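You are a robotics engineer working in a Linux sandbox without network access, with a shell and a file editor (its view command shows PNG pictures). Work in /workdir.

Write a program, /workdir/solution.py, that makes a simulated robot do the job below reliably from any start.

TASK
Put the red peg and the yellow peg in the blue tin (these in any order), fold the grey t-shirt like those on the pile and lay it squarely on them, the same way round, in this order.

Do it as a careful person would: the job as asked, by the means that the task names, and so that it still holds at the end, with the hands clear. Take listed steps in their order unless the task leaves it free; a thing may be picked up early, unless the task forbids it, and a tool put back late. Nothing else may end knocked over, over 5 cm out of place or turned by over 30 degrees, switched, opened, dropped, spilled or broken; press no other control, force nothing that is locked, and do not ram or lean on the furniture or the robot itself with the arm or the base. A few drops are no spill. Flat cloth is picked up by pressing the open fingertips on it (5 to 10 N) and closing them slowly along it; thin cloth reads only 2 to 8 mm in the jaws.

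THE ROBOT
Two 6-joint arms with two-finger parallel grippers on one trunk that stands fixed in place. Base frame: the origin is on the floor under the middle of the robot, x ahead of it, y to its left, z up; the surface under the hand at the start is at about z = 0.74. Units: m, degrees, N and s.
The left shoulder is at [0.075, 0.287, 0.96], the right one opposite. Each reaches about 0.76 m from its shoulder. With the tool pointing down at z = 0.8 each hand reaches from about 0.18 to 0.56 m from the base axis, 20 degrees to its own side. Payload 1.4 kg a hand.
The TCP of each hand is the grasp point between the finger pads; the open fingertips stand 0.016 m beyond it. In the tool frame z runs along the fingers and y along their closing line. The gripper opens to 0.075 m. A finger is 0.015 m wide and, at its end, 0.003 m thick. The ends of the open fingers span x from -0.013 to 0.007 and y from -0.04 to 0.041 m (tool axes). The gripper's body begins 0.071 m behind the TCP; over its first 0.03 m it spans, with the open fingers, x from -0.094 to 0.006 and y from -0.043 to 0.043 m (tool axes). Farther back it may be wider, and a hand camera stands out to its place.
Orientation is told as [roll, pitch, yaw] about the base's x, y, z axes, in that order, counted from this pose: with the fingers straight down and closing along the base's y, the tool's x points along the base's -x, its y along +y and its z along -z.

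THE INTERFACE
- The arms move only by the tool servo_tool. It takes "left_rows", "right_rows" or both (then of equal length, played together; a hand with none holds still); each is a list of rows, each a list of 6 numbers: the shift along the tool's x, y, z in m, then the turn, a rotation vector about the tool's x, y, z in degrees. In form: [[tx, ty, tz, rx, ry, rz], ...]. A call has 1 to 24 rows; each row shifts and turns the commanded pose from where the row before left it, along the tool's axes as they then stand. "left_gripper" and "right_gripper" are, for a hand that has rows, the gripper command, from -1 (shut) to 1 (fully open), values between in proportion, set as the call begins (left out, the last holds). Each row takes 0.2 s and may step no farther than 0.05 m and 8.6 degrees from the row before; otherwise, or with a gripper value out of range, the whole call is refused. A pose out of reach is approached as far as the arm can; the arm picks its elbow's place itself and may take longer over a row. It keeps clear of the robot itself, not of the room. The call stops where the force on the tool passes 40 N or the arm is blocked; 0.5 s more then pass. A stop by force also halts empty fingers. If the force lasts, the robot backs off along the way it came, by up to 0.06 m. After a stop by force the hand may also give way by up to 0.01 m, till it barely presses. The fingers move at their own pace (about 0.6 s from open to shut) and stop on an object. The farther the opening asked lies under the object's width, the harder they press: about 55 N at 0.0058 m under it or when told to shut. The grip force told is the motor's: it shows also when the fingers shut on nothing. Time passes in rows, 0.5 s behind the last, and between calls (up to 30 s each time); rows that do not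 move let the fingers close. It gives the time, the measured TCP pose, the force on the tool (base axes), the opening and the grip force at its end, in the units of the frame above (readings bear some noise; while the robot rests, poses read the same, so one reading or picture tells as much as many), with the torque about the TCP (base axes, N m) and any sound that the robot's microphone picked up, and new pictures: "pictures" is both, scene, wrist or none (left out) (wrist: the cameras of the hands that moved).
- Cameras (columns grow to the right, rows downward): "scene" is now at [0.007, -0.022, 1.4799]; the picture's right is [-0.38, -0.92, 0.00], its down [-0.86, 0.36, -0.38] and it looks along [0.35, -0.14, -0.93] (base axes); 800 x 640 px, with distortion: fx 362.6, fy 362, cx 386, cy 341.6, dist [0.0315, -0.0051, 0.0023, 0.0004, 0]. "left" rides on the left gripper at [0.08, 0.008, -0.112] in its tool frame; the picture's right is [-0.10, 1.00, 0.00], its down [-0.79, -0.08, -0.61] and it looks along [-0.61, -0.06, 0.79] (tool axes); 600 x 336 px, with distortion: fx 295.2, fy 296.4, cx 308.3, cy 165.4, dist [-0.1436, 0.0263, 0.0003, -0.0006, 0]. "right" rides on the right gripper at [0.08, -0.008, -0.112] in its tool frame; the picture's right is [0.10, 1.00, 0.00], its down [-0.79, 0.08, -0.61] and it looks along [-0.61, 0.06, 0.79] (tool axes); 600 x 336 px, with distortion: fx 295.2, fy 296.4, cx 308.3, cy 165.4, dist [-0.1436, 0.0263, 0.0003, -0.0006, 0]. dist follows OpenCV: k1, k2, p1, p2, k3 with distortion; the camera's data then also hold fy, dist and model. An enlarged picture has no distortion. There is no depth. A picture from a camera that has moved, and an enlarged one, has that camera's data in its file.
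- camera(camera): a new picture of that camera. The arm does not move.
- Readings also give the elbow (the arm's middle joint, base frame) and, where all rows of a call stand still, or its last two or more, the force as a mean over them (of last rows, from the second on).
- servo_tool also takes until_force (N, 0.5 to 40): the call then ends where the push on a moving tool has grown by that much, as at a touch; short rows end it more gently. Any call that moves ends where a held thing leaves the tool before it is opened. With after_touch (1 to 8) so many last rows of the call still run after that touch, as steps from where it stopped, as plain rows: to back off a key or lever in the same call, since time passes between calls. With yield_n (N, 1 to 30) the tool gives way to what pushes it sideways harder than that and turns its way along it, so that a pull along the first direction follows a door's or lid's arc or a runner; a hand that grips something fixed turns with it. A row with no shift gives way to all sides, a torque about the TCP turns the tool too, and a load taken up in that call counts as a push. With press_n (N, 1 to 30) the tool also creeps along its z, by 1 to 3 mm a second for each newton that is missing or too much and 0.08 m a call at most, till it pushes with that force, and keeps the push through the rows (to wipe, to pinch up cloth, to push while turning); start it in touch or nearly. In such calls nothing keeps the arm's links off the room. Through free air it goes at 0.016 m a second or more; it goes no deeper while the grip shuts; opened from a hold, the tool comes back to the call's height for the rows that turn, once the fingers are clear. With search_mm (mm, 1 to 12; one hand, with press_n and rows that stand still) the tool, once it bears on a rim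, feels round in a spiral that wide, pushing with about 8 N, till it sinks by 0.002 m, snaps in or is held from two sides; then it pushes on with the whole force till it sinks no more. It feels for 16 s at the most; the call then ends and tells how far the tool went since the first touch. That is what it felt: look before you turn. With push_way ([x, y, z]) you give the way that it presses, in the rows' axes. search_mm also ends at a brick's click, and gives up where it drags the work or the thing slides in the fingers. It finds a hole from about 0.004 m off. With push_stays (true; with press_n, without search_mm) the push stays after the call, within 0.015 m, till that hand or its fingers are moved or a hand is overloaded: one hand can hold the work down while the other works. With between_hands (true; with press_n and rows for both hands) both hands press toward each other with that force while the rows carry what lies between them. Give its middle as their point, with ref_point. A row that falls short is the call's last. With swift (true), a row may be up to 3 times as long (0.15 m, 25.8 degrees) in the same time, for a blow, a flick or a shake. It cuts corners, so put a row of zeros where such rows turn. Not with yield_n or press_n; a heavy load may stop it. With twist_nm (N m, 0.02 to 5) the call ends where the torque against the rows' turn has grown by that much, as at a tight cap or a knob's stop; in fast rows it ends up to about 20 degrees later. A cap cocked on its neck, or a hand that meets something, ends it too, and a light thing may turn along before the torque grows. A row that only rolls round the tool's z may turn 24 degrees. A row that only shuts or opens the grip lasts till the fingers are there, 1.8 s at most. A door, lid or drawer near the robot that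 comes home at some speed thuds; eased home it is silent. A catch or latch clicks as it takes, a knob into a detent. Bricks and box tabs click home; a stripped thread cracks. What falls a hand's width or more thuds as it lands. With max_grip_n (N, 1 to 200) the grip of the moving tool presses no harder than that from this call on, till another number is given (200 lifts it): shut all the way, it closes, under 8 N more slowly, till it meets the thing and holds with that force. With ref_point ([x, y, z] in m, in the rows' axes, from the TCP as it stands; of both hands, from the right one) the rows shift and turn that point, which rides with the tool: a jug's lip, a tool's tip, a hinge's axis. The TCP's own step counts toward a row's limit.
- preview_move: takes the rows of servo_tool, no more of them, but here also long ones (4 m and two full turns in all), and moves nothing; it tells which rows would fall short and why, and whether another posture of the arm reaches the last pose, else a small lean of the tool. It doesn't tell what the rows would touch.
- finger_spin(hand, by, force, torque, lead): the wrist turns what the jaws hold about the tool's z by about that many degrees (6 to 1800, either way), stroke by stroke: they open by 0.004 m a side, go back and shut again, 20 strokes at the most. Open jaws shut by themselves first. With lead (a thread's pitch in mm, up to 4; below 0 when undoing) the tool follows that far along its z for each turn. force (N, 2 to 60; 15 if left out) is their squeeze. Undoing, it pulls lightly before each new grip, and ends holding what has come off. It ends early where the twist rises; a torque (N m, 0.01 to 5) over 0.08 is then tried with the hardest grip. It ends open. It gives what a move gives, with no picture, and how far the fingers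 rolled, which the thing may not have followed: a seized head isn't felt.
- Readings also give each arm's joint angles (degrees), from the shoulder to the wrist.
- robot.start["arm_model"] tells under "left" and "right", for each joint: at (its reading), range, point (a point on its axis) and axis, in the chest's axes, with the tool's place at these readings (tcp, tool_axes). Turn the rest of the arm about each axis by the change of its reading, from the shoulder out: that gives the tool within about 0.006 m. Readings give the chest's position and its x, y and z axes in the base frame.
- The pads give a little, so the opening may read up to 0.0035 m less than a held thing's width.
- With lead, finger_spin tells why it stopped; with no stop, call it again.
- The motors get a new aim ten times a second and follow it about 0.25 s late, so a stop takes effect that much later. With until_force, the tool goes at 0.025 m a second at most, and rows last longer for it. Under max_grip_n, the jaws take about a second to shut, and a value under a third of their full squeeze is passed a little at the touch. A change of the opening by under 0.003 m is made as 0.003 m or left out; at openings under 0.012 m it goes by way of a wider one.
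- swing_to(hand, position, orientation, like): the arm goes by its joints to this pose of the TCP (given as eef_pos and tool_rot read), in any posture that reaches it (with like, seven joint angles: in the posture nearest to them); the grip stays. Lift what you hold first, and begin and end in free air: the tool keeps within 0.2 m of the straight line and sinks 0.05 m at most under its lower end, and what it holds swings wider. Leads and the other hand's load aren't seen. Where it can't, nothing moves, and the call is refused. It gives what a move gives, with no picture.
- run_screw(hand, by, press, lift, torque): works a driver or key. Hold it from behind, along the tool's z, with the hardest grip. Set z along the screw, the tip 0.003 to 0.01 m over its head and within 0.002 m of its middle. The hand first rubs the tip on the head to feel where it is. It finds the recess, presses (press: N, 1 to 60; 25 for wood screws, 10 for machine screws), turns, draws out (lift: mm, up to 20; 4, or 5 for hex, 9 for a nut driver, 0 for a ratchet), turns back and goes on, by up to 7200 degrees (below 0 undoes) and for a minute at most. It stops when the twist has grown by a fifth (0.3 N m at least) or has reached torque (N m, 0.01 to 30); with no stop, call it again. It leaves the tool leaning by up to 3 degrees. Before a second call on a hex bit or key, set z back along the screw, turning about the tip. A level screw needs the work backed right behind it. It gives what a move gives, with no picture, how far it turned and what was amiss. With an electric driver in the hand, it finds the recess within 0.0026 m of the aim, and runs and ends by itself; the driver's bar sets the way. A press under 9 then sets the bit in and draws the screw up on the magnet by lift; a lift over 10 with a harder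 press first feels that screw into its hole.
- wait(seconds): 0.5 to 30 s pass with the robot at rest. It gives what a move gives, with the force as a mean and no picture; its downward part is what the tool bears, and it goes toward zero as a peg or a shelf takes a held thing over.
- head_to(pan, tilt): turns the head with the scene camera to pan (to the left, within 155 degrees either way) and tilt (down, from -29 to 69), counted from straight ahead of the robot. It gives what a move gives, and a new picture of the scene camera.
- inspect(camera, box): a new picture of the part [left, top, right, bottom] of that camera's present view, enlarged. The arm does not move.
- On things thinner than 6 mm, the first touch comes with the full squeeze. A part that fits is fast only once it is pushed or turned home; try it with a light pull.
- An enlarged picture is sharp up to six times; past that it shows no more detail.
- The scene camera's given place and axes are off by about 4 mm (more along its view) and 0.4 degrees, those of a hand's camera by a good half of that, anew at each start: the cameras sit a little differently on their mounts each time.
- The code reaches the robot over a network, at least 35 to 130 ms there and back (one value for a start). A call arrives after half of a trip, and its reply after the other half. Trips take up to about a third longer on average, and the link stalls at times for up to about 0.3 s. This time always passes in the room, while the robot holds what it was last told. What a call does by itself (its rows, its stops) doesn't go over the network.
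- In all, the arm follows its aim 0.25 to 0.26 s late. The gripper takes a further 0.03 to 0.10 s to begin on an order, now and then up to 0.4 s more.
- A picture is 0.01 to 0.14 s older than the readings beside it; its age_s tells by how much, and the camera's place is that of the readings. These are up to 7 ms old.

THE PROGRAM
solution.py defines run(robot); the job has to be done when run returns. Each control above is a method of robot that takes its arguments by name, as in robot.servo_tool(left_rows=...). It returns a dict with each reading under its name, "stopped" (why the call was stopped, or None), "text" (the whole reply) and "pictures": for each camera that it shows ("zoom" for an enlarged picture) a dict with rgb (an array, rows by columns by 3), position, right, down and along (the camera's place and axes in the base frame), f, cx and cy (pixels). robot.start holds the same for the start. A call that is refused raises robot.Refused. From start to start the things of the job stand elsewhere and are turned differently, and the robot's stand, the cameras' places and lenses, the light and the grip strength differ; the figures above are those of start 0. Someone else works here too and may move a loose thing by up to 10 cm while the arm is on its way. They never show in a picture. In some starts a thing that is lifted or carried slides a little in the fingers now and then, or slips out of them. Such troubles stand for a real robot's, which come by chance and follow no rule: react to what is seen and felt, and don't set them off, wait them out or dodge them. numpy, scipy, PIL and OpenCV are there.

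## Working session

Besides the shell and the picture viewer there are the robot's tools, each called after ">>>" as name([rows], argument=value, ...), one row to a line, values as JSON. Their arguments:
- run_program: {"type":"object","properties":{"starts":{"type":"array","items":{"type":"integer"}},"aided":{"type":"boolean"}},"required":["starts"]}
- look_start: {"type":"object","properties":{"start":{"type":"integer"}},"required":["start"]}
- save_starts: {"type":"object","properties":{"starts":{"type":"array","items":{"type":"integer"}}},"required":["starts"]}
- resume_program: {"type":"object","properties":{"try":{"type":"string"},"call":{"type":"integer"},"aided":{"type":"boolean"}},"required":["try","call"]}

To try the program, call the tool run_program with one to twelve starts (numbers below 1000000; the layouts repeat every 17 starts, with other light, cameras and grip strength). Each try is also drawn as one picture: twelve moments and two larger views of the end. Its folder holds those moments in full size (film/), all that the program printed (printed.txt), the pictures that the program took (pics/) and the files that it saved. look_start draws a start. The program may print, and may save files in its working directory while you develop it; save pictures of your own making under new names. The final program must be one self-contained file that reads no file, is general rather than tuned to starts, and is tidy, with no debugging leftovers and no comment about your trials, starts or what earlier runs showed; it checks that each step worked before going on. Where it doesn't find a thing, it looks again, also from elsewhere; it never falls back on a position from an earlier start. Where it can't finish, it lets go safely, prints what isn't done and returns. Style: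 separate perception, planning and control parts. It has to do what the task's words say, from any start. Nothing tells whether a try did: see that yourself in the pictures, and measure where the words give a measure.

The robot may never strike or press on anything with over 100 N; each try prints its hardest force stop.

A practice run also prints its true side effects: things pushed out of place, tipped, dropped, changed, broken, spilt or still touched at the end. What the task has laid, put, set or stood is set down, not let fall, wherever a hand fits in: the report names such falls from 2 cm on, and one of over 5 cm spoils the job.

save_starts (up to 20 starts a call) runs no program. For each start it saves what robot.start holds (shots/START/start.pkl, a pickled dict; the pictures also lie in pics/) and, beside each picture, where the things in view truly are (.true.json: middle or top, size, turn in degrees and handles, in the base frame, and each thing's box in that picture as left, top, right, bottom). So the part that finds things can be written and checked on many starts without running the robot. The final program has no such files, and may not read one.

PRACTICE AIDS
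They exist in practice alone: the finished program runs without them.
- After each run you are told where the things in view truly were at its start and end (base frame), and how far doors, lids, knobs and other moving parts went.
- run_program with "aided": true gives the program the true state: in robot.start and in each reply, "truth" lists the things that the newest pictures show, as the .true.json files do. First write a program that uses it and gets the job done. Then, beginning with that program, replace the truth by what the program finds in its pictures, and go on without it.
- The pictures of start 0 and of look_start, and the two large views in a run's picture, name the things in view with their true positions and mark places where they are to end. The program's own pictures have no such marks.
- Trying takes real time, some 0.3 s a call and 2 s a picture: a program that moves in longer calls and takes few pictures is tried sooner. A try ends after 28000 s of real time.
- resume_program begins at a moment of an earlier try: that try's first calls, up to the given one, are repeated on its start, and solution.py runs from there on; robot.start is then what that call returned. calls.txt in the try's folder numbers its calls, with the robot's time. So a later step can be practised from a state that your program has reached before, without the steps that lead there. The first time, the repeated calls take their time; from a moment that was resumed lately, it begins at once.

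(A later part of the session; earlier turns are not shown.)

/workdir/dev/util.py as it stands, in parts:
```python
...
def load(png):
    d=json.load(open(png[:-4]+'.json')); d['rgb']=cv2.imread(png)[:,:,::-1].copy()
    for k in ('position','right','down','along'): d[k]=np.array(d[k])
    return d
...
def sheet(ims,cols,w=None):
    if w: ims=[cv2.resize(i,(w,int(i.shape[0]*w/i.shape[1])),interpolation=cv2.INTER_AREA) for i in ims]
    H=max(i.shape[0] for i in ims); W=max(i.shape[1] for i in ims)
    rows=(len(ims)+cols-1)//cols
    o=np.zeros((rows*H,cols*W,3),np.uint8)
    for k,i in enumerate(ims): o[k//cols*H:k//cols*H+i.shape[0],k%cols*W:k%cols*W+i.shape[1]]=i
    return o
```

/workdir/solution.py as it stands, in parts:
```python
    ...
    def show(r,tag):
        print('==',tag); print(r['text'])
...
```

```bash
cd /workdir; cat > dev/lib.py <<'EOF'
import numpy as np, pickle, cv2, time
from scipy.spatial.transform import Rotation as Rot
np.set_printoptions(precision=4,suppress=True,linewidth=200)
DOWN=np.diag([-1.,1.,-1.])
TABLE=0.74
def rmat(rpy): return Rot.from_euler('xyz',rpy,degrees=True).as_matrix()@DOWN
def rpy(R): return Rot.from_matrix(R@DOWN).as_euler('xyz',degrees=True)
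def tool(yaw,tilt=0,roll=0): return rmat([roll,-tilt,yaw])
BASE={'left':np.array([0.06,0.3,0.96]),'right':np.array([0.06,-0.3,0.96])}
def ik(h,p,R):
    """returns joints (deg) and margins"""
    W=p-0.044*R[:,0]-0.1663*R[:,2]-BASE[h]
    az=np.arctan2(W[1],W[0]); rad=np.array([np.cos(az),np.sin(az),0]); a=np.array([-rad[1],rad[0],0])
    z=R[:,2]; zr,za,zz=z@rad,z@a,z[2]
    pitch=np.arctan2(-zr,-zz)
    side=np.arcsin(np.clip(za,-1,1))
    b=np.cos(pitch)*rad-np.sin(pitch)*np.array([0,0,1.])
    roll=np.arctan2(-R[:,0]@np.cross(b,z),-R[:,0]@b)
    r=W@rad+0.074*np.sin(pitch)-0.02; hh=W[2]+0.074*np.cos(pitch)
    d=np.hypot(r,hh); L1,L2=0.264,np.hypot(0.245,0.06)
    slack=L1+L2-d
    c=np.clip((L1*L1+d*d-L2*L2)/(2*L1*d),-1,1)
    q2=np.arctan2(r,hh)-np.arccos(c)
    e=np.pi-np.arccos(np.clip((L1*L1+L2*L2-d*d)/(2*L1*L2),-1,1))
    q4=np.degrees(e)+np.degrees(np.arctan2(0.06,0.245))
    q2=np.degrees(q2)
    q5=90+np.degrees(pitch)-q2-(q4-90)
    return np.array([np.degrees(az),q2,q4,q5,np.degrees(side),np.degrees(roll)]),slack
def margin(h,p,R):
    q,s=ik(h,np.asarray(p,float),R)
    return min(s*1000,88-abs(q[3]),118-abs(q[5]),175-q[2],88-abs(q[4]))
def slerp(Ra,Rb,t): return Ra@Rot.from_rotvec(Rot.from_matrix(Ra.T@Rb).as_rotvec()*t).as_matrix()
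def angle(Ra,Rb): return np.degrees(Rot.from_matrix(Ra.T@Rb).magnitude())
class Bot:
    def __init__(s,robot):
        s.r=robot; s.last=robot.start; s.cmd={h:s.pose(h) for h in BASE}; s.n=0
    def pose(s,h): return np.array(s.last[h+'_eef_pos']),rmat(s.last[h+'_tool_rot'])
    def log(s,tag,hands=('left','right')):
        L=s.last
        for h in hands:
            print(f"{L['clock']:.1f} {tag} {h[0]} p={L[h+'_eef_pos']} rot={L[h+'_tool_rot']} F={L[h+'_ft_force']} w={L[h+'_grip_width']} gf={L[h+'_grasp_force']} cmd={s.cmd[h][0]}",L['stopped'] or '')
        for l in L['text'].split('\n'):
            if not l.startswith(('left_','right_','clock','chest','head','left joints','right joints')): print('     !',l[:250])
    def move(s,paths,step=0.04,ang=7.0,grip={},hold=0,tag='',rebase=True,**k):
        """paths: hand -> list of (p,R)"""
        hs=list(paths); cur={h:(s.pose(h) if rebase else s.cmd[h]) for h in hs}
        seq={h:[cur[h]] for h in hs}
        for i in range(len(paths[hs[0]])):
            n=1
            for h in hs:
                p0,R0=seq[h][-1];p1,R1=paths[h][i]
                n=max(n,int(np.ceil(np.linalg.norm(np.array(p1)-p0)/step)),int(np.ceil(angle(R0,R1)/ang)))
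            for h in hs:
                p0,R0=seq[h][-1];p1,R1=paths[h][i]
                seq[h]+=[(p0+(np.array(p1)-p0)*j/n,slerp(R0,R1,j/n)) for j in range(1,n+1)]
        rows={h:[[float(v) for v in np.r_[a[1].T@(b[0]-a[0]),np.degrees(Rot.from_matrix(a[1].T@b[1]).as_rotvec())]] for a,b in zip(seq[h],seq[h][1:])]+[[0]*6]*hold for h in hs}
        N=len(rows[hs[0]])
        for i in range(0,N,24):
            a={h+'_rows':rows[h][i:i+24] for h in hs}
            a.update({h+'_gripper':g for h,g in grip.items()})
            s.last=s.r.servo_tool(**a,**k)
            if s.last['stopped']: break
        for h in hs: s.cmd[h]=seq[h][-1]
        s.log(tag,hs); return s.last
    def go(s,h,p,R,g=None,**k): return s.move({h:[(np.array(p,float),R)]},grip={} if g is None else {h:g},**k)
    def still(s,hs,n=1,grip={},tag='',**k):
        a={h+'_rows':[[0]*6]*n for h in hs}; a.update({h+'_gripper':g for h,g in grip.items()})
        s.last=s.r.servo_tool(**a,**k); s.log(tag,hs); return s.last
    def truth(s,r=None):
        for t in (r or s.last).get('truth',[]):
            if t['name']=='grey t-shirt': print('   TRUTH',{k:v for k,v in t.items() if k not in('name','box')})
    def zoom(s,box,cam='scene'):
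        r=s.r.inspect(camera=cam,box=box); return r
    def snap(s,P,half=0.35):
        p=s.scene; d=np.array(P)-p['position']; z=d@p['along']
        u=p['cx']+p['f']*(d@p['right'])/z; v=p['cy']+p['f']*(d@p['down'])/z; w=p['f']*half/z
        r=s.zoom([int(max(0,u-w)),int(max(0,v-0.8*w)),int(min(800,u+w)),int(min(640,v+0.8*w))]); s.truth(r); return r
    def head(s,pan,tilt):
        s.last=s.r.head_to(pan=pan,tilt=tilt); s.scene=s.last['pictures']['scene']; return s.scene
PARK={'left':([0.2,0.55,0.98],tool(50,5)),'right':([0.12,-0.6,0.98],tool(-70,5))}
EOF
python3 -c "
import sys; sys.path.insert(0,'dev')
from lib import *
s=pickle.load(open('shots/0/start.pkl','rb'))
for h in BASE: print(ik(h,np.array(s[h+'_eef_pos']),rmat(s[h+'_tool_rot'])),s[h+'_joint angles'])
print(ik('right',np.array([0.1642, -0.5978, 0.9935]),rmat([-2.8, 5.7, -54.7])),[-66.9, 24.0, 0.0, 73.7, 87.3, 94.0, -12.2])
# max radial reach vs yaw rel. radial and tilt
print('relyaw \\ tilt');T=[-45,-30,-15,0,15,25,35,45,60]
print('    ',T)
for y in (0,30,45,60,90,110,120,135,150):
    o=[]
    for t in T:
        ok=[r for r in np.arange(0.1,0.8,0.005) if margin('left',[0.06+r,0.3,0.755],tool(y,t))>3]
        o.append('%.2f-%.3f'%(min(ok),max(ok)) if ok else '-'*10)
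    print('%4d'%y,*o)
"
```

```text
(array([-41.4337,  12.1332,  82.4778,  85.0723,  -0.5193,  40.8357]), np.float64(0.0900206130576306)) [41.4, 12.1, 0.0, 82.5, 85.0, 89.5, 40.8]
(array([ 27.7573,   9.9386,  92.9982,  76.7004,   0.4882, -27.1584]), np.float64(0.1185069181866627)) [27.8, 10.0, 0.0, 93.0, 76.7, 89.6, 27.2]
(array([-66.9483,  24.0634,  73.5357,  87.3796,  -3.9441,  12.2162]), np.float64(0.06861859252022956)) [-66.9, 24.0, 0.0, 73.7, 87.3, 94.0, -12.2]
relyaw \ tilt
     [-45, -30, -15, 0, 15, 25, 35, 45, 60]
   0 0.10-0.270 0.10-0.350 0.10-0.425 0.10-0.485 0.13-0.550 0.18-0.590 0.22-0.630 0.26-0.670 0.33-0.715
  30 0.10-0.290 0.10-0.370 0.10-0.435 0.10-0.490 0.13-0.545 0.17-0.585 0.20-0.620 0.23-0.650 0.27-0.690
  45 0.10-0.320 0.10-0.390 0.10-0.450 0.10-0.500 0.13-0.545 0.16-0.575 0.18-0.600 0.19-0.630 0.14-0.665
  60 0.10-0.365 0.10-0.425 0.10-0.470 0.10-0.505 0.12-0.540 0.14-0.560 0.14-0.580 0.12-0.595 0.18-0.620
  90 0.10-0.485 0.10-0.505 0.10-0.520 0.11-0.530 0.11-0.530 0.10-0.525 0.16-0.520 0.27-0.510 ----------
 110 0.10-0.570 0.10-0.565 0.11-0.560 0.12-0.545 0.11-0.520 ---------- ---------- ---------- ----------
 120 0.10-0.610 0.10-0.595 0.13-0.575 0.13-0.455 ---------- ---------- ---------- ---------- ----------
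 135 0.10-0.310 0.17-0.285 0.17-0.220 ---------- ---------- ---------- ---------- ---------- ----------
 150 0.10-0.130 ---------- ---------- ---------- ---------- ---------- ---------- ---------- ----------<string>:8: SyntaxWarning: invalid escape sequence '\ '
```

```bash
cd /workdir; cat > dev/exp.py <<'EOF'
def run(robot):
    b=Bot(robot)
    b.move({h:[PARK[h]] for h in PARK},tag='park')
    b.head(-20,64)
    h='right'; R=tool(0,0)
    b.go(h,[0.3,-0.33,0.9],R,tag='above')
    b.go(h,[0.3,-0.345,0.775],R,g=0.4,hold=2,tag='near',pictures='wrist')
    b.still([h],6,press_n=7,tag='press')
    b.still([h],4,press_n=7,tag='press',pictures='wrist')
    for g in (0.1,-0.2,-0.5,-0.8,-1):
        b.still([h],1,{h:g},press_n=7,tag='close')
    b.still([h],2,tag='shut',pictures='both')
    p,_=b.pose(h)
    b.go(h,p+[0,0.01,0.05],R,tag='lift',pictures='both')
    b.go(h,p+[0,0.07,0.08],R,tag='lift',pictures='both')
    b.go(h,p+[0,0.14,0.015],R,tag='over',pictures='both')
    b.still([h],3,{h:0},tag='open',pictures='wrist')
    b.go(h,p+[0,0.14,0.1],R,tag='up',pictures='wrist')
    b.move({h:[PARK[h]]},tag='park')
    b.snap([0.44,-0.2,0.74])
EOF
cat > dev/mk.sh <<'EOF'
cat dev/lib.py dev/exp.py > solution.py
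EOF
sh dev/mk.sh
```

```text
(no output)
```

>>> run_program(starts=[0])

```text
start 0: the program ran to its end; ended at 28 s after 19 calls; force stops 0; side effects: none; picture: runs/004_start0/film.png
truly, at the start (base frame, m): red peg middle [0.343, 0.074, 0.748], turned -112.0 degrees; peg tin top [0.628, 0.171, 0.744], turned -102.0 degrees; yellow peg middle [0.43, 0.079, 0.748], turned -90.0 degrees; grey t-shirt middle [0.444, -0.18, 0.742], its own corners (two of the hem, then the upper outer ends) [[0.184, -0.362, 0.742], [0.184, 0.002, 0.743], [0.571, 0.095, 0.743], [0.571, -0.455, 0.743]], the middle of its top edge [0.668, -0.18, 0.742], 100% lying open; hessian middle [0.332, 0.334, 0.759], its own corners [[0.314, 0.443, 0.743], [0.346, 0.346, 0.743], [0.417, 0.236, 0.743], [0.229, 0.319, 0.743]], 35% lying open; folded grey t-shirt middle [0.317, -0.538, 0.771], turned -91.0 degrees
truly, at the end (base frame, m): red peg middle [0.343, 0.074, 0.748], turned -112.0 degrees; peg tin top [0.628, 0.171, 0.744], turned -102.0 degrees; yellow peg middle [0.43, 0.079, 0.748], turned -90.0 degrees; grey t-shirt middle [0.426, -0.174, 0.745], its own corners (two of the hem, then the upper outer ends) [[0.239, -0.282, 0.761], [0.173, -0.025, 0.745], [0.56, 0.083, 0.742], [0.476, -0.422, 0.741]], the middle of its top edge [0.646, -0.194, 0.742], 84% lying open; folded grey t-shirt middle [0.317, -0.538, 0.771], turned -91.0 degrees; folded grey t-shirt middle [0.326, -0.547, 0.75], turned -93.0 degrees; hessian middle [0.332, 0.334, 0.759], its own corners [[0.314, 0.443, 0.743], [0.346, 0.346, 0.743], [0.417, 0.236, 0.743], [0.229, 0.319, 0.743]], 35% lying open; long fence middle [0.495, 0.635, 0.759], turned -90.0 degrees; long fence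 middle [0.545, 0.635, 0.758], turned -90.0 degrees; short fence middle [0.53, 0.37, 0.758], turned -90.0 degrees
3.2 park l p=[0.1985, 0.549, 0.9797] rot=[0.4, -4.8, 50.7] F=[-0.9, -1.3, -0.2] w=0.075 gf=0.0 cmd=[0.2  0.55 0.98] 
3.2 park r p=[0.1197, -0.6012, 0.9797] rot=[-0.7, -5.3, -69.5] F=[-0.6, 1.1, -1.0] w=0.075 gf=0.2 cmd=[ 0.12 -0.6   0.98] 
7.0 above r p=[0.3027, -0.3306, 0.9031] rot=[0.5, -0.2, -0.1] F=[-1.0, 0.5, -0.3] w=0.075 gf=0.0 cmd=[ 0.3  -0.33  0.9 ] 
8.8 near r p=[0.3016, -0.3427, 0.7765] rot=[0.4, -0.3, -0.6] F=[-0.4, 0.7, 1.1] w=0.053 gf=0.1 cmd=[ 0.3   -0.345  0.775] 
10.6 press r p=[0.3013, -0.343, 0.7658] rot=[0.4, -0.3, -0.5] F=[0.6, 0.5, 1.1] w=0.053 gf=0.1 cmd=[ 0.3   -0.345  0.775] 
12.0 press r p=[0.3011, -0.3432, 0.7585] rot=[0.4, -0.2, -0.6] F=[-1.1, 0.2, 1.7] w=0.053 gf=0.0 cmd=[ 0.3   -0.345  0.775] 
13.0 close r p=[0.3011, -0.3428, 0.7572] rot=[0.3, -0.4, -0.5] F=[-0.4, 0.3, 3.2] w=0.0411 gf=0.3 cmd=[ 0.3   -0.345  0.775] 
14.5 close r p=[0.3004, -0.3427, 0.7564] rot=[0.4, 0.1, -0.4] F=[0.6, 0.1, 10.2] w=0.0302 gf=0.0 cmd=[ 0.3   -0.345  0.775] 
15.8 close r p=[0.3006, -0.3412, 0.7566] rot=[1.0, 0.3, -0.5] F=[-1.5, 0.4, 7.5] w=0.0176 gf=0.7 cmd=[ 0.3   -0.345  0.775] 
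16.8 close r p=[0.3001, -0.3398, 0.7569] rot=[1.3, 0.2, -0.5] F=[1.7, 0.8, 11.0] w=0.0081 gf=4.1 cmd=[ 0.3   -0.345  0.775] 
17.9 close r p=[0.2999, -0.3396, 0.7572] rot=[1.3, 0.2, -0.5] F=[0.5, 0.3, 7.7] w=0.0032 gf=39.1 cmd=[ 0.3   -0.345  0.775] 
18.9 shut r p=[0.2998, -0.3397, 0.7572] rot=[1.3, 0.2, -0.5] F=[1.1, 0.5, 8.5] w=0.0032 gf=38.6 cmd=[ 0.3   -0.345  0.775] 
19.9 lift r p=[0.306, -0.3326, 0.8028] rot=[-0.8, -1.6, 0.8] F=[1.0, -0.5, -0.5] w=0.0031 gf=38.9 cmd=[ 0.2998 -0.3297  0.8072] 
20.9 lift r p=[0.299, -0.2708, 0.836] rot=[-0.6, 0.2, 1.1] F=[0.2, -0.8, -1.3] w=0.0031 gf=38.9 cmd=[ 0.2998 -0.2697  0.8372] 
22.2 over r p=[0.2932, -0.2029, 0.7774] rot=[-0.8, 1.4, -0.2] F=[-0.7, -0.8, -0.4] w=0.0031 gf=38.6 cmd=[ 0.2998 -0.1997  0.7722] 
23.6 open r p=[0.2958, -0.2011, 0.776] rot=[-0.6, 0.8, -1.0] F=[-0.3, 0.2, 0.1] w=0.0371 gf=0.2 cmd=[ 0.2998 -0.1997  0.7722] 
24.8 up r p=[0.3061, -0.1987, 0.8536] rot=[0.3, -0.9, -1.1] F=[0.4, 0.6, -0.8] w=0.0371 gf=0.1 cmd=[ 0.2998 -0.1997  0.8572] 
27.8 park r p=[0.1184, -0.605, 0.9843] rot=[-1.7, -5.6, -69.3] F=[-0.5, 1.8, 0.1] w=0.0371 gf=0.1 cmd=[ 0.12 -0.6   0.98]
```

```bash
cd /workdir; cat > dev/show.py <<'EOF'
import sys; sys.path.insert(0,'/workdir/dev')
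from util import *
# usage: show.py run pattern cols width
run=sys.argv[1]
if run=='last': run=sorted(glob.glob('/workdir/runs/*'))[-1]
elif not run.startswith('/'): run=glob.glob(f'/workdir/runs/{run}_*')[0]
fs=[]
for pat in sys.argv[2].split(','): fs+=sorted(glob.glob(f'{run}/pics/*{pat}.png'))
fs=[f for f in fs if not f.split('/')[-1].startswith('000')]
ims=[]
for f in fs:
    i=cv2.imread(f); cv2.putText(i,f.split('/')[-1][:-4],(5,22),0,0.8,(0,255,255),2); ims.append(i)
cv2.imwrite('/workdir/tmp/a.png',sheet(ims,int(sys.argv[3]),int(sys.argv[4])))
EOF
cat $(ls -d runs/* | tail -1)/printed.txt; python3 dev/show.py last right,zoom 3 500
```

```text
3.2 park l p=[0.1985, 0.549, 0.9797] rot=[0.4, -4.8, 50.7] F=[-0.9, -1.3, -0.2] w=0.075 gf=0.0 cmd=[0.2  0.55 0.98] 
3.2 park r p=[0.1197, -0.6012, 0.9797] rot=[-0.7, -5.3, -69.5] F=[-0.6, 1.1, -1.0] w=0.075 gf=0.2 cmd=[ 0.12 -0.6   0.98] 
7.0 above r p=[0.3027, -0.3306, 0.9031] rot=[0.5, -0.2, -0.1] F=[-1.0, 0.5, -0.3] w=0.075 gf=0.0 cmd=[ 0.3  -0.33  0.9 ] 
8.8 near r p=[0.3016, -0.3427, 0.7765] rot=[0.4, -0.3, -0.6] F=[-0.4, 0.7, 1.1] w=0.053 gf=0.1 cmd=[ 0.3   -0.345  0.775] 
10.6 press r p=[0.3013, -0.343, 0.7658] rot=[0.4, -0.3, -0.5] F=[0.6, 0.5, 1.1] w=0.053 gf=0.1 cmd=[ 0.3   -0.345  0.775] 
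12.0 press r p=[0.3011, -0.3432, 0.7585] rot=[0.4, -0.2, -0.6] F=[-1.1, 0.2, 1.7] w=0.053 gf=0.0 cmd=[ 0.3   -0.345  0.775] 
13.0 close r p=[0.3011, -0.3428, 0.7572] rot=[0.3, -0.4, -0.5] F=[-0.4, 0.3, 3.2] w=0.0411 gf=0.3 cmd=[ 0.3   -0.345  0.775] 
14.5 close r p=[0.3004, -0.3427, 0.7564] rot=[0.4, 0.1, -0.4] F=[0.6, 0.1, 10.2] w=0.0302 gf=0.0 cmd=[ 0.3   -0.345  0.775] 
15.8 close r p=[0.3006, -0.3412, 0.7566] rot=[1.0, 0.3, -0.5] F=[-1.5, 0.4, 7.5] w=0.0176 gf=0.7 cmd=[ 0.3   -0.345  0.775] 
16.8 close r p=[0.3001, -0.3398, 0.7569] rot=[1.3, 0.2, -0.5] F=[1.7, 0.8, 11.0] w=0.0081 gf=4.1 cmd=[ 0.3   -0.345  0.775] 
17.9 close r p=[0.2999, -0.3396, 0.7572] rot=[1.3, 0.2, -0.5] F=[0.5, 0.3, 7.7] w=0.0032 gf=39.1 cmd=[ 0.3   -0.345  0.775] 
18.9 shut r p=[0.2998, -0.3397, 0.7572] rot=[1.3, 0.2, -0.5] F=[1.1, 0.5, 8.5] w=0.0032 gf=38.6 cmd=[ 0.3   -0.345  0.775] 
19.9 lift r p=[0.306, -0.3326, 0.8028] rot=[-0.8, -1.6, 0.8] F=[1.0, -0.5, -0.5] w=0.0031 gf=38.9 cmd=[ 0.2998 -0.3297  0.8072] 
20.9 lift r p=[0.299, -0.2708, 0.836] rot=[-0.6, 0.2, 1.1] F=[0.2, -0.8, -1.3] w=0.0031 gf=38.9 cmd=[ 0.2998 -0.2697  0.8372] 
22.2 over r p=[0.2932, -0.2029, 0.7774] rot=[-0.8, 1.4, -0.2] F=[-0.7, -0.8, -0.4] w=0.0031 gf=38.6 cmd=[ 0.2998 -0.1997  0.7722] 
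23.6 open r p=[0.2958, -0.2011, 0.776] rot=[-0.6, 0.8, -1.0] F=[-0.3, 0.2, 0.1] w=0.0371 gf=0.2 cmd=[ 0.2998 -0.1997  0.7722] 
24.8 up r p=[0.3061, -0.1987, 0.8536] rot=[0.3, -0.9, -1.1] F=[0.4, 0.6, -0.8] w=0.0371 gf=0.1 cmd=[ 0.2998 -0.1997  0.8572] 
27.8 park r p=[0.1184, -0.605, 0.9843] rot=[-1.7, -5.6, -69.3] F=[-0.5, 1.8, 0.1] w=0.0371 gf=0.1 cmd=[ 0.12 -0.6   0.98] 
```

View /workdir/tmp/a.png

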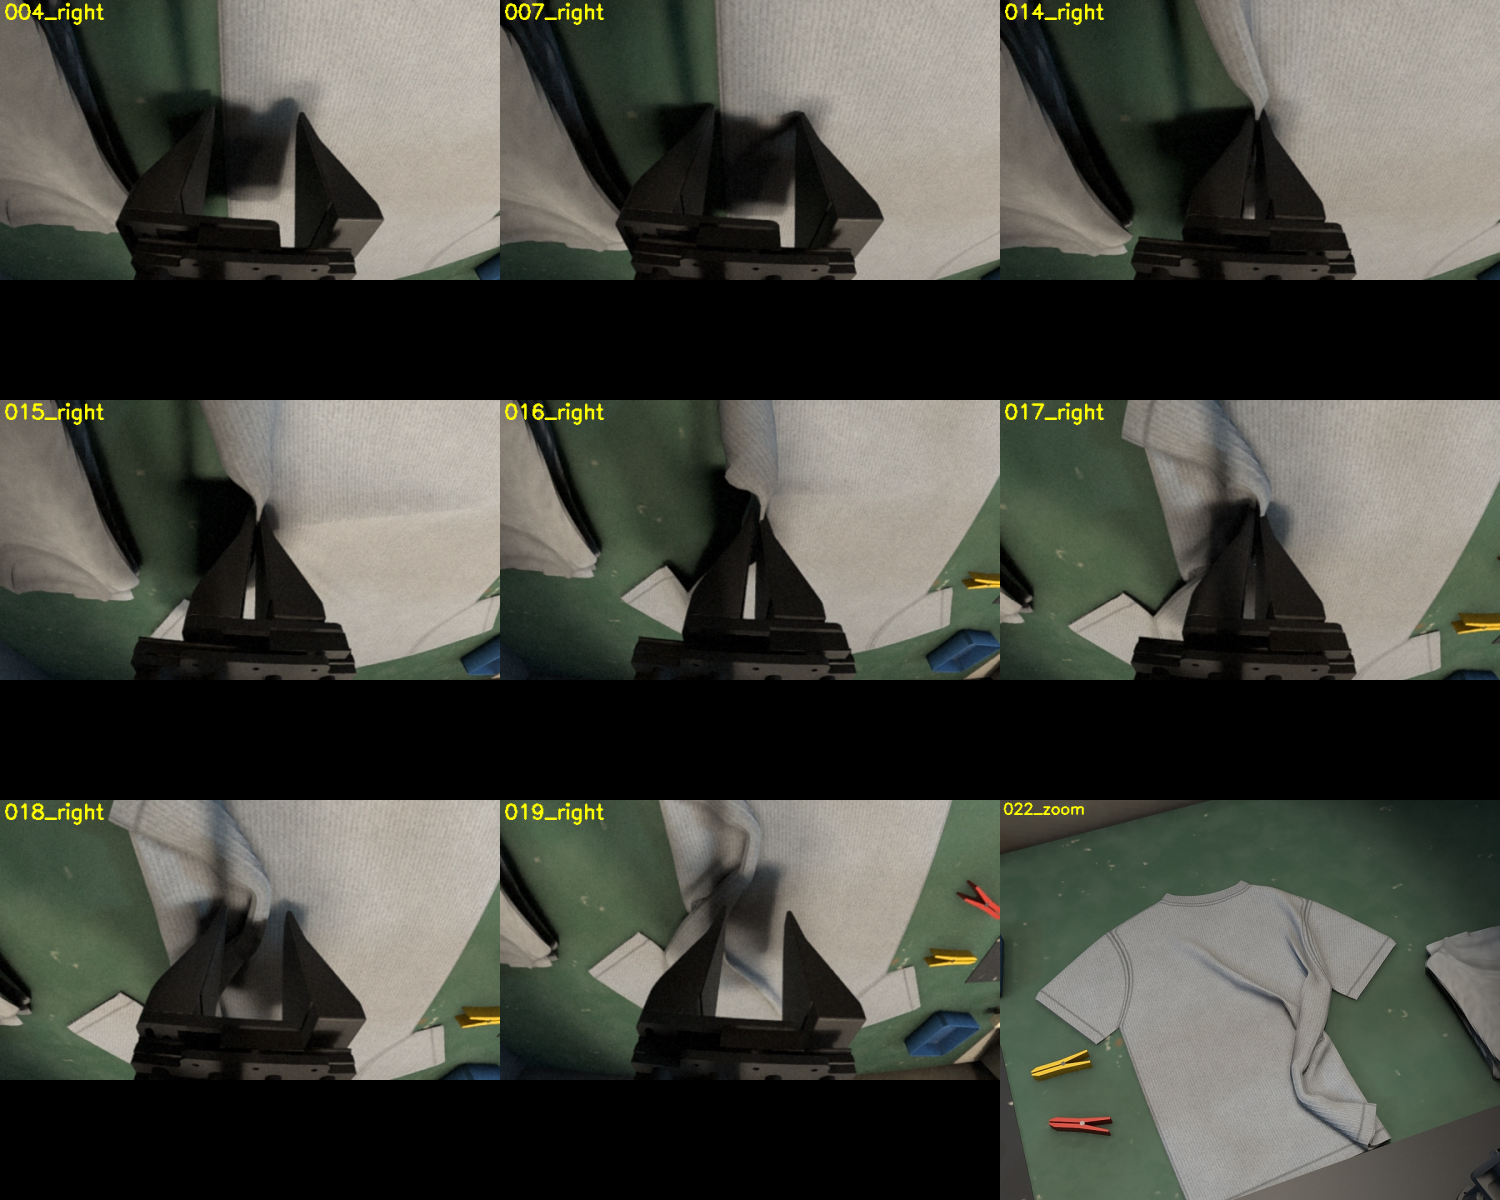

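```bash
cd /workdir; cat >> dev/lib.py <<'EOF'
def preview(b,paths):
    a={}
    for h,pl in paths.items():
        seq=[b.pose(h)]+[(np.array(p,float),R) for p,R in pl]
        a[h+'_rows']=[[float(v) for v in np.r_[x[1].T@(y[0]-x[0]),np.degrees(Rot.from_matrix(x[1].T@y[1]).as_rotvec())]] for x,y in zip(seq,seq[1:])]
    return b.r.preview_move(**a)['text']
EOF
cat > dev/exp.py <<'EOF'
def run(robot):
    b=Bot(robot)
    b.move({'left':[PARK['left']],'right':[([0.33,-0.05,0.85],tool(30,-10))]},tag='park')
    for y in (0.0,-0.15):
      for yaw,tilt,roll in ((0,0,0),(0,-15,0),(0,-30,0),(20,-15,0),(45,0,0),(45,-15,0),(90,0,0),(90,20,0),(0,-20,25),(150,0,0),(160,20,0)):
        R=tool(yaw,tilt,roll)
        t=preview(b,{'right':[([0.32,y,0.757],R)]+[([x,y,0.757],R) for x in np.arange(0.28,0.155,-0.01)]})
        print(y,yaw,tilt,roll,t[:230])
EOF
sh dev/mk.sh
```

```text
(no output)
```

>>> run_program(starts=[0], aided=true)

```text
start 0: the program ran to its end; ended at 5 s after 23 calls; force stops 0; side effects: none; picture: runs/005_start0/film.png
truly, at the start (base frame, m): red peg middle [0.343, 0.074, 0.748], turned -112.0 degrees; peg tin top [0.628, 0.171, 0.744], turned -102.0 degrees; yellow peg middle [0.43, 0.079, 0.748], turned -90.0 degrees; grey t-shirt middle [0.444, -0.18, 0.742], its own corners (two of the hem, then the upper outer ends) [[0.184, -0.362, 0.742], [0.184, 0.002, 0.743], [0.571, 0.095, 0.743], [0.571, -0.455, 0.743]], the middle of its top edge [0.668, -0.18, 0.742], 100% lying open; hessian middle [0.332, 0.334, 0.759], its own corners [[0.314, 0.443, 0.743], [0.346, 0.346, 0.743], [0.417, 0.236, 0.743], [0.229, 0.319, 0.743]], 35% lying open; folded grey t-shirt middle [0.317, -0.538, 0.771], turned -91.0 degrees
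truly, at the end (base frame, m): red peg middle [0.343, 0.074, 0.748], turned -112.0 degrees; peg tin top [0.628, 0.171, 0.744], turned -102.0 degrees; yellow peg middle [0.43, 0.079, 0.748], turned -90.0 degrees; grey t-shirt middle [0.444, -0.18, 0.742], its own corners (two of the hem, then the upper outer ends) [[0.184, -0.362, 0.742], [0.184, 0.002, 0.743], [0.571, 0.095, 0.743], [0.571, -0.455, 0.743]], the middle of its top edge [0.668, -0.18, 0.742], 100% lying open; hessian middle [0.332, 0.334, 0.759], its own corners [[0.314, 0.443, 0.743], [0.346, 0.346, 0.743], [0.417, 0.236, 0.743], [0.229, 0.319, 0.743]], 35% lying open; long fence middle [0.495, 0.635, 0.759], turned -90.0 degrees; blue tin middle [0.628, 0.171, 0.757], turned -102.0 degrees; long fence middle [0.545, 0.635, 0.758], turned -90.0 degrees; short fence middle [0.53, 0.37, 0.758], turned -90.0 degrees
degrees; no clear posture reaches the last pose from here)
0.0 0 -20 25 every row is in reach
0.0 150 0 0 right hand would fall short: row 3, 4, 5, 6, 7, 8, 9, 10, 11, 12, 13, 14 (row 3: the arm would meet the robot's body; short by 0.008 m and 0.0 degrees; no clear posture reaches the last pose from here)
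0.0 160 20 0 right hand would fall short: row 6, 7, 8, 9, 10, 11, 12, 13, 14 (row 6: the arm would meet the robot's body; short by 0.013 m and 0.0 degrees; no clear posture reaches the last pose from here)
-0.15 0 0 0 right hand would fall short: row 14 (row 14: the arm would meet the robot's body; short by 0.012 m and 0.0 degrees; no clear posture reaches the last pose from here; it does with the tool turned by [0.0, 30.0, 0.0] degrees about t
-0.15 0 -15 0 right hand would fall short: row 14 (row 14: the arm would meet the robot's body; short by 0.004 m and 0.0 degrees; no clear posture reaches the last pose from here; it does with the tool turned by [-10.0, 10.0, 3.0] degrees about
-0.15 0 -30 0 every row is in reach
-0.15 20 -15 0 right hand would fall short: row 13, 14 (row 13: the arm would meet the robot's body; short by 0.012 m and 0.0 degrees; no clear posture reaches the last pose from here)
-0.15 45 0 0 right hand would fall short: row 9, 10, 11, 12, 13, 14 (row 9: the arm would meet the robot's body; short by 0.005 m and 0.0 degrees; no clear posture reaches the last pose from here)
-0.15 45 -15 0 right hand would fall short: row 10, 11, 12, 13, 14 (row 10: the arm would meet the robot's body; short by 0.005 m and 0.0 degrees; no clear posture reaches the last pose from here)
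-0.15 90 0 0 right hand would fall short: row 8, 9, 10, 11, 12, 13, 14 (row 8: the arm would meet the robot's body; short by 0.01 m and 0.0 degrees; no clear posture reaches the last pose from here)
-0.15 90 20 0 right hand would fall short: row 8, 9, 10, 11, 12, 13, 14 (row 8: the arm would meet the robot's body; short by 0.008 m and 0.0 degrees; no clear posture reaches the last pose from here)
-0.15 0 -20 25 every row is in reach
-0.15 150 0 0 right hand would fall short: row 3, 4, 5, 6, 7, 8, 9, 10, 11, 12, 13, 14 (row 3: the arm would meet the robot's body; short by 0.006 m and 0.0 degrees; no clear posture reaches the last pose from here)
-0.15 160 20 0 right hand would fall short: row 1, 2, 3, 4, 5, 6, 7, 8, 9, 10, 11, 12, 13, 14 (row 1: joint 6 at its end (1 is at the shoulder); short by 0.015 m and 14.0 degrees; no clear posture reaches the last pose from here)
```

```bash
cd /workdir; cat $(ls -d runs/* | tail -1)/printed.txt | head -14 | cut -c1-200
```

```text
3.0 park l p=[0.1992, 0.5493, 0.98] rot=[0.4, -4.7, 50.5] F=[-0.9, -1.1, -0.2] w=0.075 gf=0.0 cmd=[0.2  0.55 0.98] 
3.0 park r p=[0.3319, -0.0497, 0.8503] rot=[-0.4, 9.3, 29.0] F=[-2.3, -2.2, -0.3] w=0.075 gf=0.2 cmd=[ 0.33 -0.05  0.85] 
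0.0 0 0 0 right hand would fall short: row 13, 14 (row 13: the arm would meet the robot's body; short by 0.005 m and 0.0 degrees; no clear posture reaches the last pose from here; it does with the too
0.0 0 -15 0 right hand would fall short: row 14 (row 14: the arm would meet the robot's body; short by 0.006 m and 0.0 degrees; no clear posture reaches the last pose from here; it does with the tool 
0.0 0 -30 0 every row is in reach
0.0 20 -15 0 right hand would fall short: row 12, 13, 14 (row 12: the arm would meet the robot's body; short by 0.005 m and 0.0 degrees; no clear posture reaches the last pose from here)
0.0 45 0 0 right hand would fall short: row 9, 10, 11, 12, 13, 14 (row 9: the arm would meet the robot's body; short by 0.008 m and 0.0 degrees; no clear posture reaches the last pose from here)
0.0 45 -15 0 right hand would fall short: row 10, 11, 12, 13, 14 (row 10: the arm would meet the robot's body; short by 0.007 m and 0.0 degrees; no clear posture reaches the last pose from here)
0.0 90 0 0 right hand would fall short: row 8, 9, 10, 11, 12, 13, 14 (row 8: the arm would meet the robot's body; short by 0.012 m and 0.0 degrees; no clear posture reaches the last pose from here)
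0.0 90 20 0 right hand would fall short: row 8, 9, 10, 11, 12, 13, 14 (row 8: the arm would meet the robot's body; short by 0.011 m and 0.0 degrees; no clear posture reaches the last pose from here)
0.0 0 -20 25 every row is in reach
0.0 150 0 0 right hand would fall short: row 3, 4, 5, 6, 7, 8, 9, 10, 11, 12, 13, 14 (row 3: the arm would meet the robot's body; short by 0.008 m and 0.0 degrees; no clear posture reaches the last po
0.0 160 20 0 right hand would fall short: row 6, 7, 8, 9, 10, 11, 12, 13, 14 (row 6: the arm would meet the robot's body; short by 0.013 m and 0.0 degrees; no clear posture reaches the last pose from 
-0.15 0 0 0 right hand would fall short: row 14 (row 14: the arm would meet the robot's body; short by 0.012 m and 0.0 degrees; no clear posture reaches the last pose from here; it does with the tool 
```

```bash
cd /workdir; cat >> dev/lib.py <<'EOF'
TIP=np.array([-0.003,0,0.016])
def at(P,R):
    """tool pose whose lowest fingertip edge is at height P[2], above P[:2]"""
    p=np.array(P,float)-R@TIP; p[2]+=0.01*abs(R[2,0]); return p,R
def gcmd(w): return float(np.clip(w/0.0375-1,-1,1))
def tip(b,h):
    p,R=b.pose(h); t=p+R@TIP; t[2]-=0.01*abs(R[2,0]); return t
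def pinch(b,h,xy,R,w=0.04,z=TABLE,pics=False,steps=(0.012,),press=7):
    k={'pictures':'wrist'} if pics else {}
    b.move({h:[at([*xy,z+0.012],R)]},grip={h:gcmd(w)},hold=1,step=0.03,tag='near')
    way=[float(v) for v in R.T@[0,0,-1]]
    d=np.array([*xy,z+0.003])-tip(b,h); d[2]=min(d[2],0)
    b.move({h:[(b.pose(h)[0]+d,R)]},hold=3,press_n=press,push_way=way,tag='press')
    for i in range(4):
        if b.last[h+'_mean force'][2]>4: break
        b.still([h],4,press_n=press,push_way=way,tag='press')
    if pics: b.r.camera(camera=h)
    for s in steps: b.still([h],1,{h:gcmd(s)},press_n=press,push_way=way,tag='close')
    b.still([h],1,{h:-1},press_n=press,push_way=way,tag='shut',**k)
    return tip(b,h)
EOF
cat > dev/exp.py <<'EOF'
def run(robot):
    b=Bot(robot)
    b.head(-10,64)
    x0,y0=0.184,-0.18
    Rl,Rr=tool(-18,20),tool(0,-25)
    sl=np.array([x0+0.375,y0+0.265]); hm=np.array([x0+0.025,y0+0.175])
    b.move({'left':[at([*sl,0.85],Rl)],'right':[at([*hm,0.85],Rr)]},tag='above')
    a=pinch(b,'left',sl,Rl,pics=True)
    c=pinch(b,'right',hm,Rr,pics=True)
    X,Y=0.25,0.0
    F=0.1075
    rl,rr=0.252-F,0.160-F
    def P(h,ang,k=1.0):
        ang=np.radians(ang)
        if h=='left': return [X+0.372,Y+F+rl*np.cos(ang),TABLE+0.005+k*rl*np.sin(ang)]
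        return [X+0.025,Y+F+rr*np.cos(ang),TABLE+0.005+k*rr*np.sin(ang)]
    b.move({'left':[at(a+[0.01,0,0.05],Rl)],'right':[at(c+[0.01,0,0.02],Rr)]},step=0.02,tag='lift')
    b.move({'left':[at(np.array(P('left',35))-[0,0.08,0],tool(-15,30)),at(P('left',35),tool(-10,30))],
            'right':[at(np.array(P('right',35))-[0,0.08,0],tool(0,-15,20)),at(P('right',35),tool(5,-5,35))]},step=0.02,tag='drag',pictures='both')
    A=(60,90,120,150,170)
    b.move({'left':[at(P('left',t,0.85),tool(-10-20*t/170,30+13*t/170)) for t in A],
            'right':[at(P('right',t,0.85),tool(5,-5,45)) for t in A]},step=0.02,tag='fold',pictures='both')
    b.still(['left','right'],1,{'left':gcmd(0.025),'right':gcmd(0.02)},tag='open')
    b.move({h:[(b.pose(h)[0]+[0,-0.02,0.01],b.pose(h)[1]),(b.pose(h)[0]+[0,-0.02,0.08],b.pose(h)[1])] for h in BASE},step=0.02,tag='up')
    b.move({'left':[([0.35,0.3,0.95],tool(0,15))],'right':[([0.35,-0.35,0.95],tool(0,15))]},tag='aside')
    b.snap([0.48,-0.05,0.74])
EOF
sh dev/mk.sh
```

```text
(no output)
```

>>> run_program(starts=[0], aided=true)

```text
start 0: the program ran to its end; ended at 39 s after 19 calls; force stops 0; side effects: none; picture: runs/006_start0/film.png
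truly, at the start (base frame, m): red peg middle [0.343, 0.074, 0.748], turned -112.0 degrees; peg tin top [0.628, 0.171, 0.744], turned -102.0 degrees; yellow peg middle [0.43, 0.079, 0.748], turned -90.0 degrees; grey t-shirt middle [0.444, -0.18, 0.742], its own corners (two of the hem, then the upper outer ends) [[0.184, -0.362, 0.742], [0.184, 0.002, 0.743], [0.571, 0.095, 0.743], [0.571, -0.455, 0.743]], the middle of its top edge [0.668, -0.18, 0.742], 100% lying open; hessian middle [0.332, 0.334, 0.759], its own corners [[0.314, 0.443, 0.743], [0.346, 0.346, 0.743], [0.417, 0.236, 0.743], [0.229, 0.319, 0.743]], 35% lying open; folded grey t-shirt middle [0.317, -0.538, 0.771], turned -91.0 degrees
truly, at the end (base frame, m): red peg middle [0.347, 0.113, 0.748], turned -111.0 degrees; peg tin top [0.628, 0.171, 0.744], turned -102.0 degrees; yellow peg middle [0.435, 0.098, 0.748], turned -82.0 degrees; grey t-shirt middle [0.507, -0.041, 0.745], its own corners (two of the hem, then the upper outer ends) [[0.245, -0.189, 0.742], [0.257, 0.034, 0.76], [0.622, -0.037, 0.764], [0.633, -0.286, 0.742]], the middle of its top edge [0.727, -0.01, 0.742], 79% lying open; hessian middle [0.332, 0.334, 0.759], its own corners [[0.314, 0.443, 0.743], [0.346, 0.346, 0.743], [0.417, 0.236, 0.743], [0.229, 0.319, 0.743]], 35% lying open; folded grey t-shirt middle [0.317, -0.538, 0.771], turned -91.0 degrees; short fence middle [0.53, 0.37, 0.758], turned -90.0 degrees; folded grey t-shirt middle [0.326, -0.547, 0.75], turned -93.0 degrees; short fence middle [0.58, 0.37, 0.758], turned -90.0 degrees; blue tin middle [0.628, 0.171, 0.757], turned -102.0 degrees; long fence middle [0.495, 0.635, 0.759], turned -90.0 degrees; long fence middle [0.545, 0.635, 0.758],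 turned -90.0 degrees
w=0.0106 gf=1.6 cmd=[0.5511 0.0876 0.7604] 
13.4 shut l p=[0.5537, 0.0802, 0.7582] rot=[-1.9, -21.0, -18.2] F=[0.2, -1.6, 6.7] w=0.0029 gf=9.9 cmd=[0.5511 0.0876 0.7604] 
15.0 near r p=[0.2138, -0.0054, 0.7743] rot=[-0.2, 24.8, 0.0] F=[0.0, -0.2, 0.5] w=0.04 gf=0.1 cmd=[ 0.213 -0.005  0.772] 
16.4 press r p=[0.2081, -0.0061, 0.7583] rot=[-0.2, 27.4, -0.9] F=[0.4, -2.0, 6.7] w=0.04 gf=0.2 cmd=[ 0.213  -0.0049  0.763 ] 
18.4 close r p=[0.2056, -0.0078, 0.7582] rot=[-0.8, 28.3, -1.4] F=[-0.2, -1.9, 7.5] w=0.0122 gf=0.8 cmd=[ 0.213  -0.0049  0.763 ] 
24.0 shut r p=[0.2051, -0.0076, 0.7582] rot=[-0.8, 28.3, -1.3] F=[1.6, -2.3, 8.3] w=0.0039 gf=8.8 cmd=[ 0.213  -0.0049  0.763 ] 
25.3 lift l p=[0.5654, 0.0816, 0.8042] rot=[1.0, -20.3, -18.4] F=[-6.1, 1.4, 0.1] w=0.0027 gf=9.3 cmd=[0.5638 0.0796 0.8082] 
25.3 lift r p=[0.2188, -0.0034, 0.7684] rot=[1.3, 23.2, 0.4] F=[2.3, 2.1, -1.9] w=0.0035 gf=6.8 cmd=[ 0.2142 -0.0077  0.7779] 
27.9 drag l p=[0.6066, 0.2305, 0.8413] rot=[0.7, -28.2, -9.6] F=[4.6, 0.2, 0.4] w=0.0027 gf=9.2 cmd=[0.6116 0.2277 0.8452] 
27.9 drag r p=[0.274, 0.1379, 0.7892] rot=[34.0, 3.7, 5.5] F=[0.6, 0.2, 0.8] w=0.0035 gf=6.0 cmd=[0.274  0.1412 0.7893] 
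32.2 fold l p=[0.6082, -0.0253, 0.7864] rot=[0.4, -42.5, -30.3] F=[-4.7, 2.9, 1.0] w=0.0027 gf=8.8 cmd=[ 0.6106 -0.0283  0.7828] 
32.2 fold r p=[0.2752, 0.0485, 0.7654] rot=[45.1, 5.7, 3.9] F=[0.0, 0.2, 1.8] w=0.0035 gf=6.2 cmd=[0.274  0.0444 0.7652] 
33.7 open l p=[0.61, -0.0252, 0.788] rot=[0.4, -43.0, -30.2] F=[0.6, 0.5, 0.1] w=0.0248 gf=0.0 cmd=[ 0.6106 -0.0283  0.7828] 
33.7 open r p=[0.276, 0.0486, 0.7648] rot=[45.4, 5.3, 4.4] F=[-0.5, -1.2, 0.4] w=0.0205 gf=0.2 cmd=[0.274  0.0444 0.7652] 
35.5 up l p=[0.613, -0.0499, 0.8646] rot=[0.7, -44.4, -31.5] F=[-0.6, 0.6, -1.5] w=0.0248 gf=0.1 cmd=[ 0.61   -0.0452  0.868 ] 
35.5 up r p=[0.2775, 0.029, 0.8415] rot=[45.7, 4.7, 4.4] F=[-0.6, 0.2, -0.9] w=0.0205 gf=0.0 cmd=[0.276  0.0286 0.8448] 
38.5 aside l p=[0.35, 0.3005, 0.9567] rot=[0.6, -15.3, 1.5] F=[1.3, -0.5, 0.5] w=0.0248 gf=0.1 cmd=[0.35 0.3  0.95] 
38.5 aside r p=[0.3547, -0.3479, 0.9506] rot=[1.2, -14.5, -0.7] F=[1.0, -0.3, -0.3] w=0.0205 gf=0.1 cmd=[ 0.35 -0.35  0.95] 
   TRUTH {'centre': [0.507, -0.041, 0.745], 'corners': [[0.716, 0.092, 0.749], [0.255, 0.092, 0.754], [0.245, -0.189, 0.742], [0.633, -0.286, 0.742]], 'top_z': 0.772, 'own_corners': [[0.245, -0.189, 0.742], [0.257, 0.034, 0.76], [0.622, -0.037, 0.764], [0.633, -0.286, 0.742]], 'lies_open': 0.79, 'neck': [0.727, -0.01, 0.742]}
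```

```bash
cd /workdir; cat $(ls -d runs/* | tail -1)/printed.txt | head -14 | cut -c1-200; python3 dev/show.py last left,right,scene,zoom 4 450
```

```text
3.7 above l p=[0.5492, 0.0902, 0.8703] rot=[0.2, -19.7, -17.1] F=[-3.6, 1.3, -0.3] w=0.075 gf=0.0 cmd=[0.5511 0.0876 0.8674] 
3.7 above r p=[0.2125, -0.0089, 0.8696] rot=[-0.4, 24.4, 0.7] F=[-1.8, -2.1, 0.4] w=0.075 gf=0.1 cmd=[ 0.213 -0.005  0.87 ] 
5.3 near l p=[0.5526, 0.0859, 0.7692] rot=[0.2, -20.1, -18.5] F=[0.1, 0.0, 0.0] w=0.04 gf=0.1 cmd=[0.5511 0.0876 0.7694] 
6.7 press l p=[0.5514, 0.0873, 0.7576] rot=[-0.4, -19.9, -18.3] F=[0.1, 1.0, 12.6] w=0.0399 gf=0.1 cmd=[0.5511 0.0876 0.7604] 
7.8 close l p=[0.5521, 0.0804, 0.7582] rot=[-1.9, -20.8, -18.2] F=[1.1, -2.0, 8.0] w=0.0106 gf=1.6 cmd=[0.5511 0.0876 0.7604] 
13.4 shut l p=[0.5537, 0.0802, 0.7582] rot=[-1.9, -21.0, -18.2] F=[0.2, -1.6, 6.7] w=0.0029 gf=9.9 cmd=[0.5511 0.0876 0.7604] 
15.0 near r p=[0.2138, -0.0054, 0.7743] rot=[-0.2, 24.8, 0.0] F=[0.0, -0.2, 0.5] w=0.04 gf=0.1 cmd=[ 0.213 -0.005  0.772] 
16.4 press r p=[0.2081, -0.0061, 0.7583] rot=[-0.2, 27.4, -0.9] F=[0.4, -2.0, 6.7] w=0.04 gf=0.2 cmd=[ 0.213  -0.0049  0.763 ] 
18.4 close r p=[0.2056, -0.0078, 0.7582] rot=[-0.8, 28.3, -1.4] F=[-0.2, -1.9, 7.5] w=0.0122 gf=0.8 cmd=[ 0.213  -0.0049  0.763 ] 
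24.0 shut r p=[0.2051, -0.0076, 0.7582] rot=[-0.8, 28.3, -1.3] F=[1.6, -2.3, 8.3] w=0.0039 gf=8.8 cmd=[ 0.213  -0.0049  0.763 ] 
25.3 lift l p=[0.5654, 0.0816, 0.8042] rot=[1.0, -20.3, -18.4] F=[-6.1, 1.4, 0.1] w=0.0027 gf=9.3 cmd=[0.5638 0.0796 0.8082] 
25.3 lift r p=[0.2188, -0.0034, 0.7684] rot=[1.3, 23.2, 0.4] F=[2.3, 2.1, -1.9] w=0.0035 gf=6.8 cmd=[ 0.2142 -0.0077  0.7779] 
27.9 drag l p=[0.6066, 0.2305, 0.8413] rot=[0.7, -28.2, -9.6] F=[4.6, 0.2, 0.4] w=0.0027 gf=9.2 cmd=[0.6116 0.2277 0.8452] 
27.9 drag r p=[0.274, 0.1379, 0.7892] rot=[34.0, 3.7, 5.5] F=[0.6, 0.2, 0.8] w=0.0035 gf=6.0 cmd=[0.274  0.1412 0.7893] 
```

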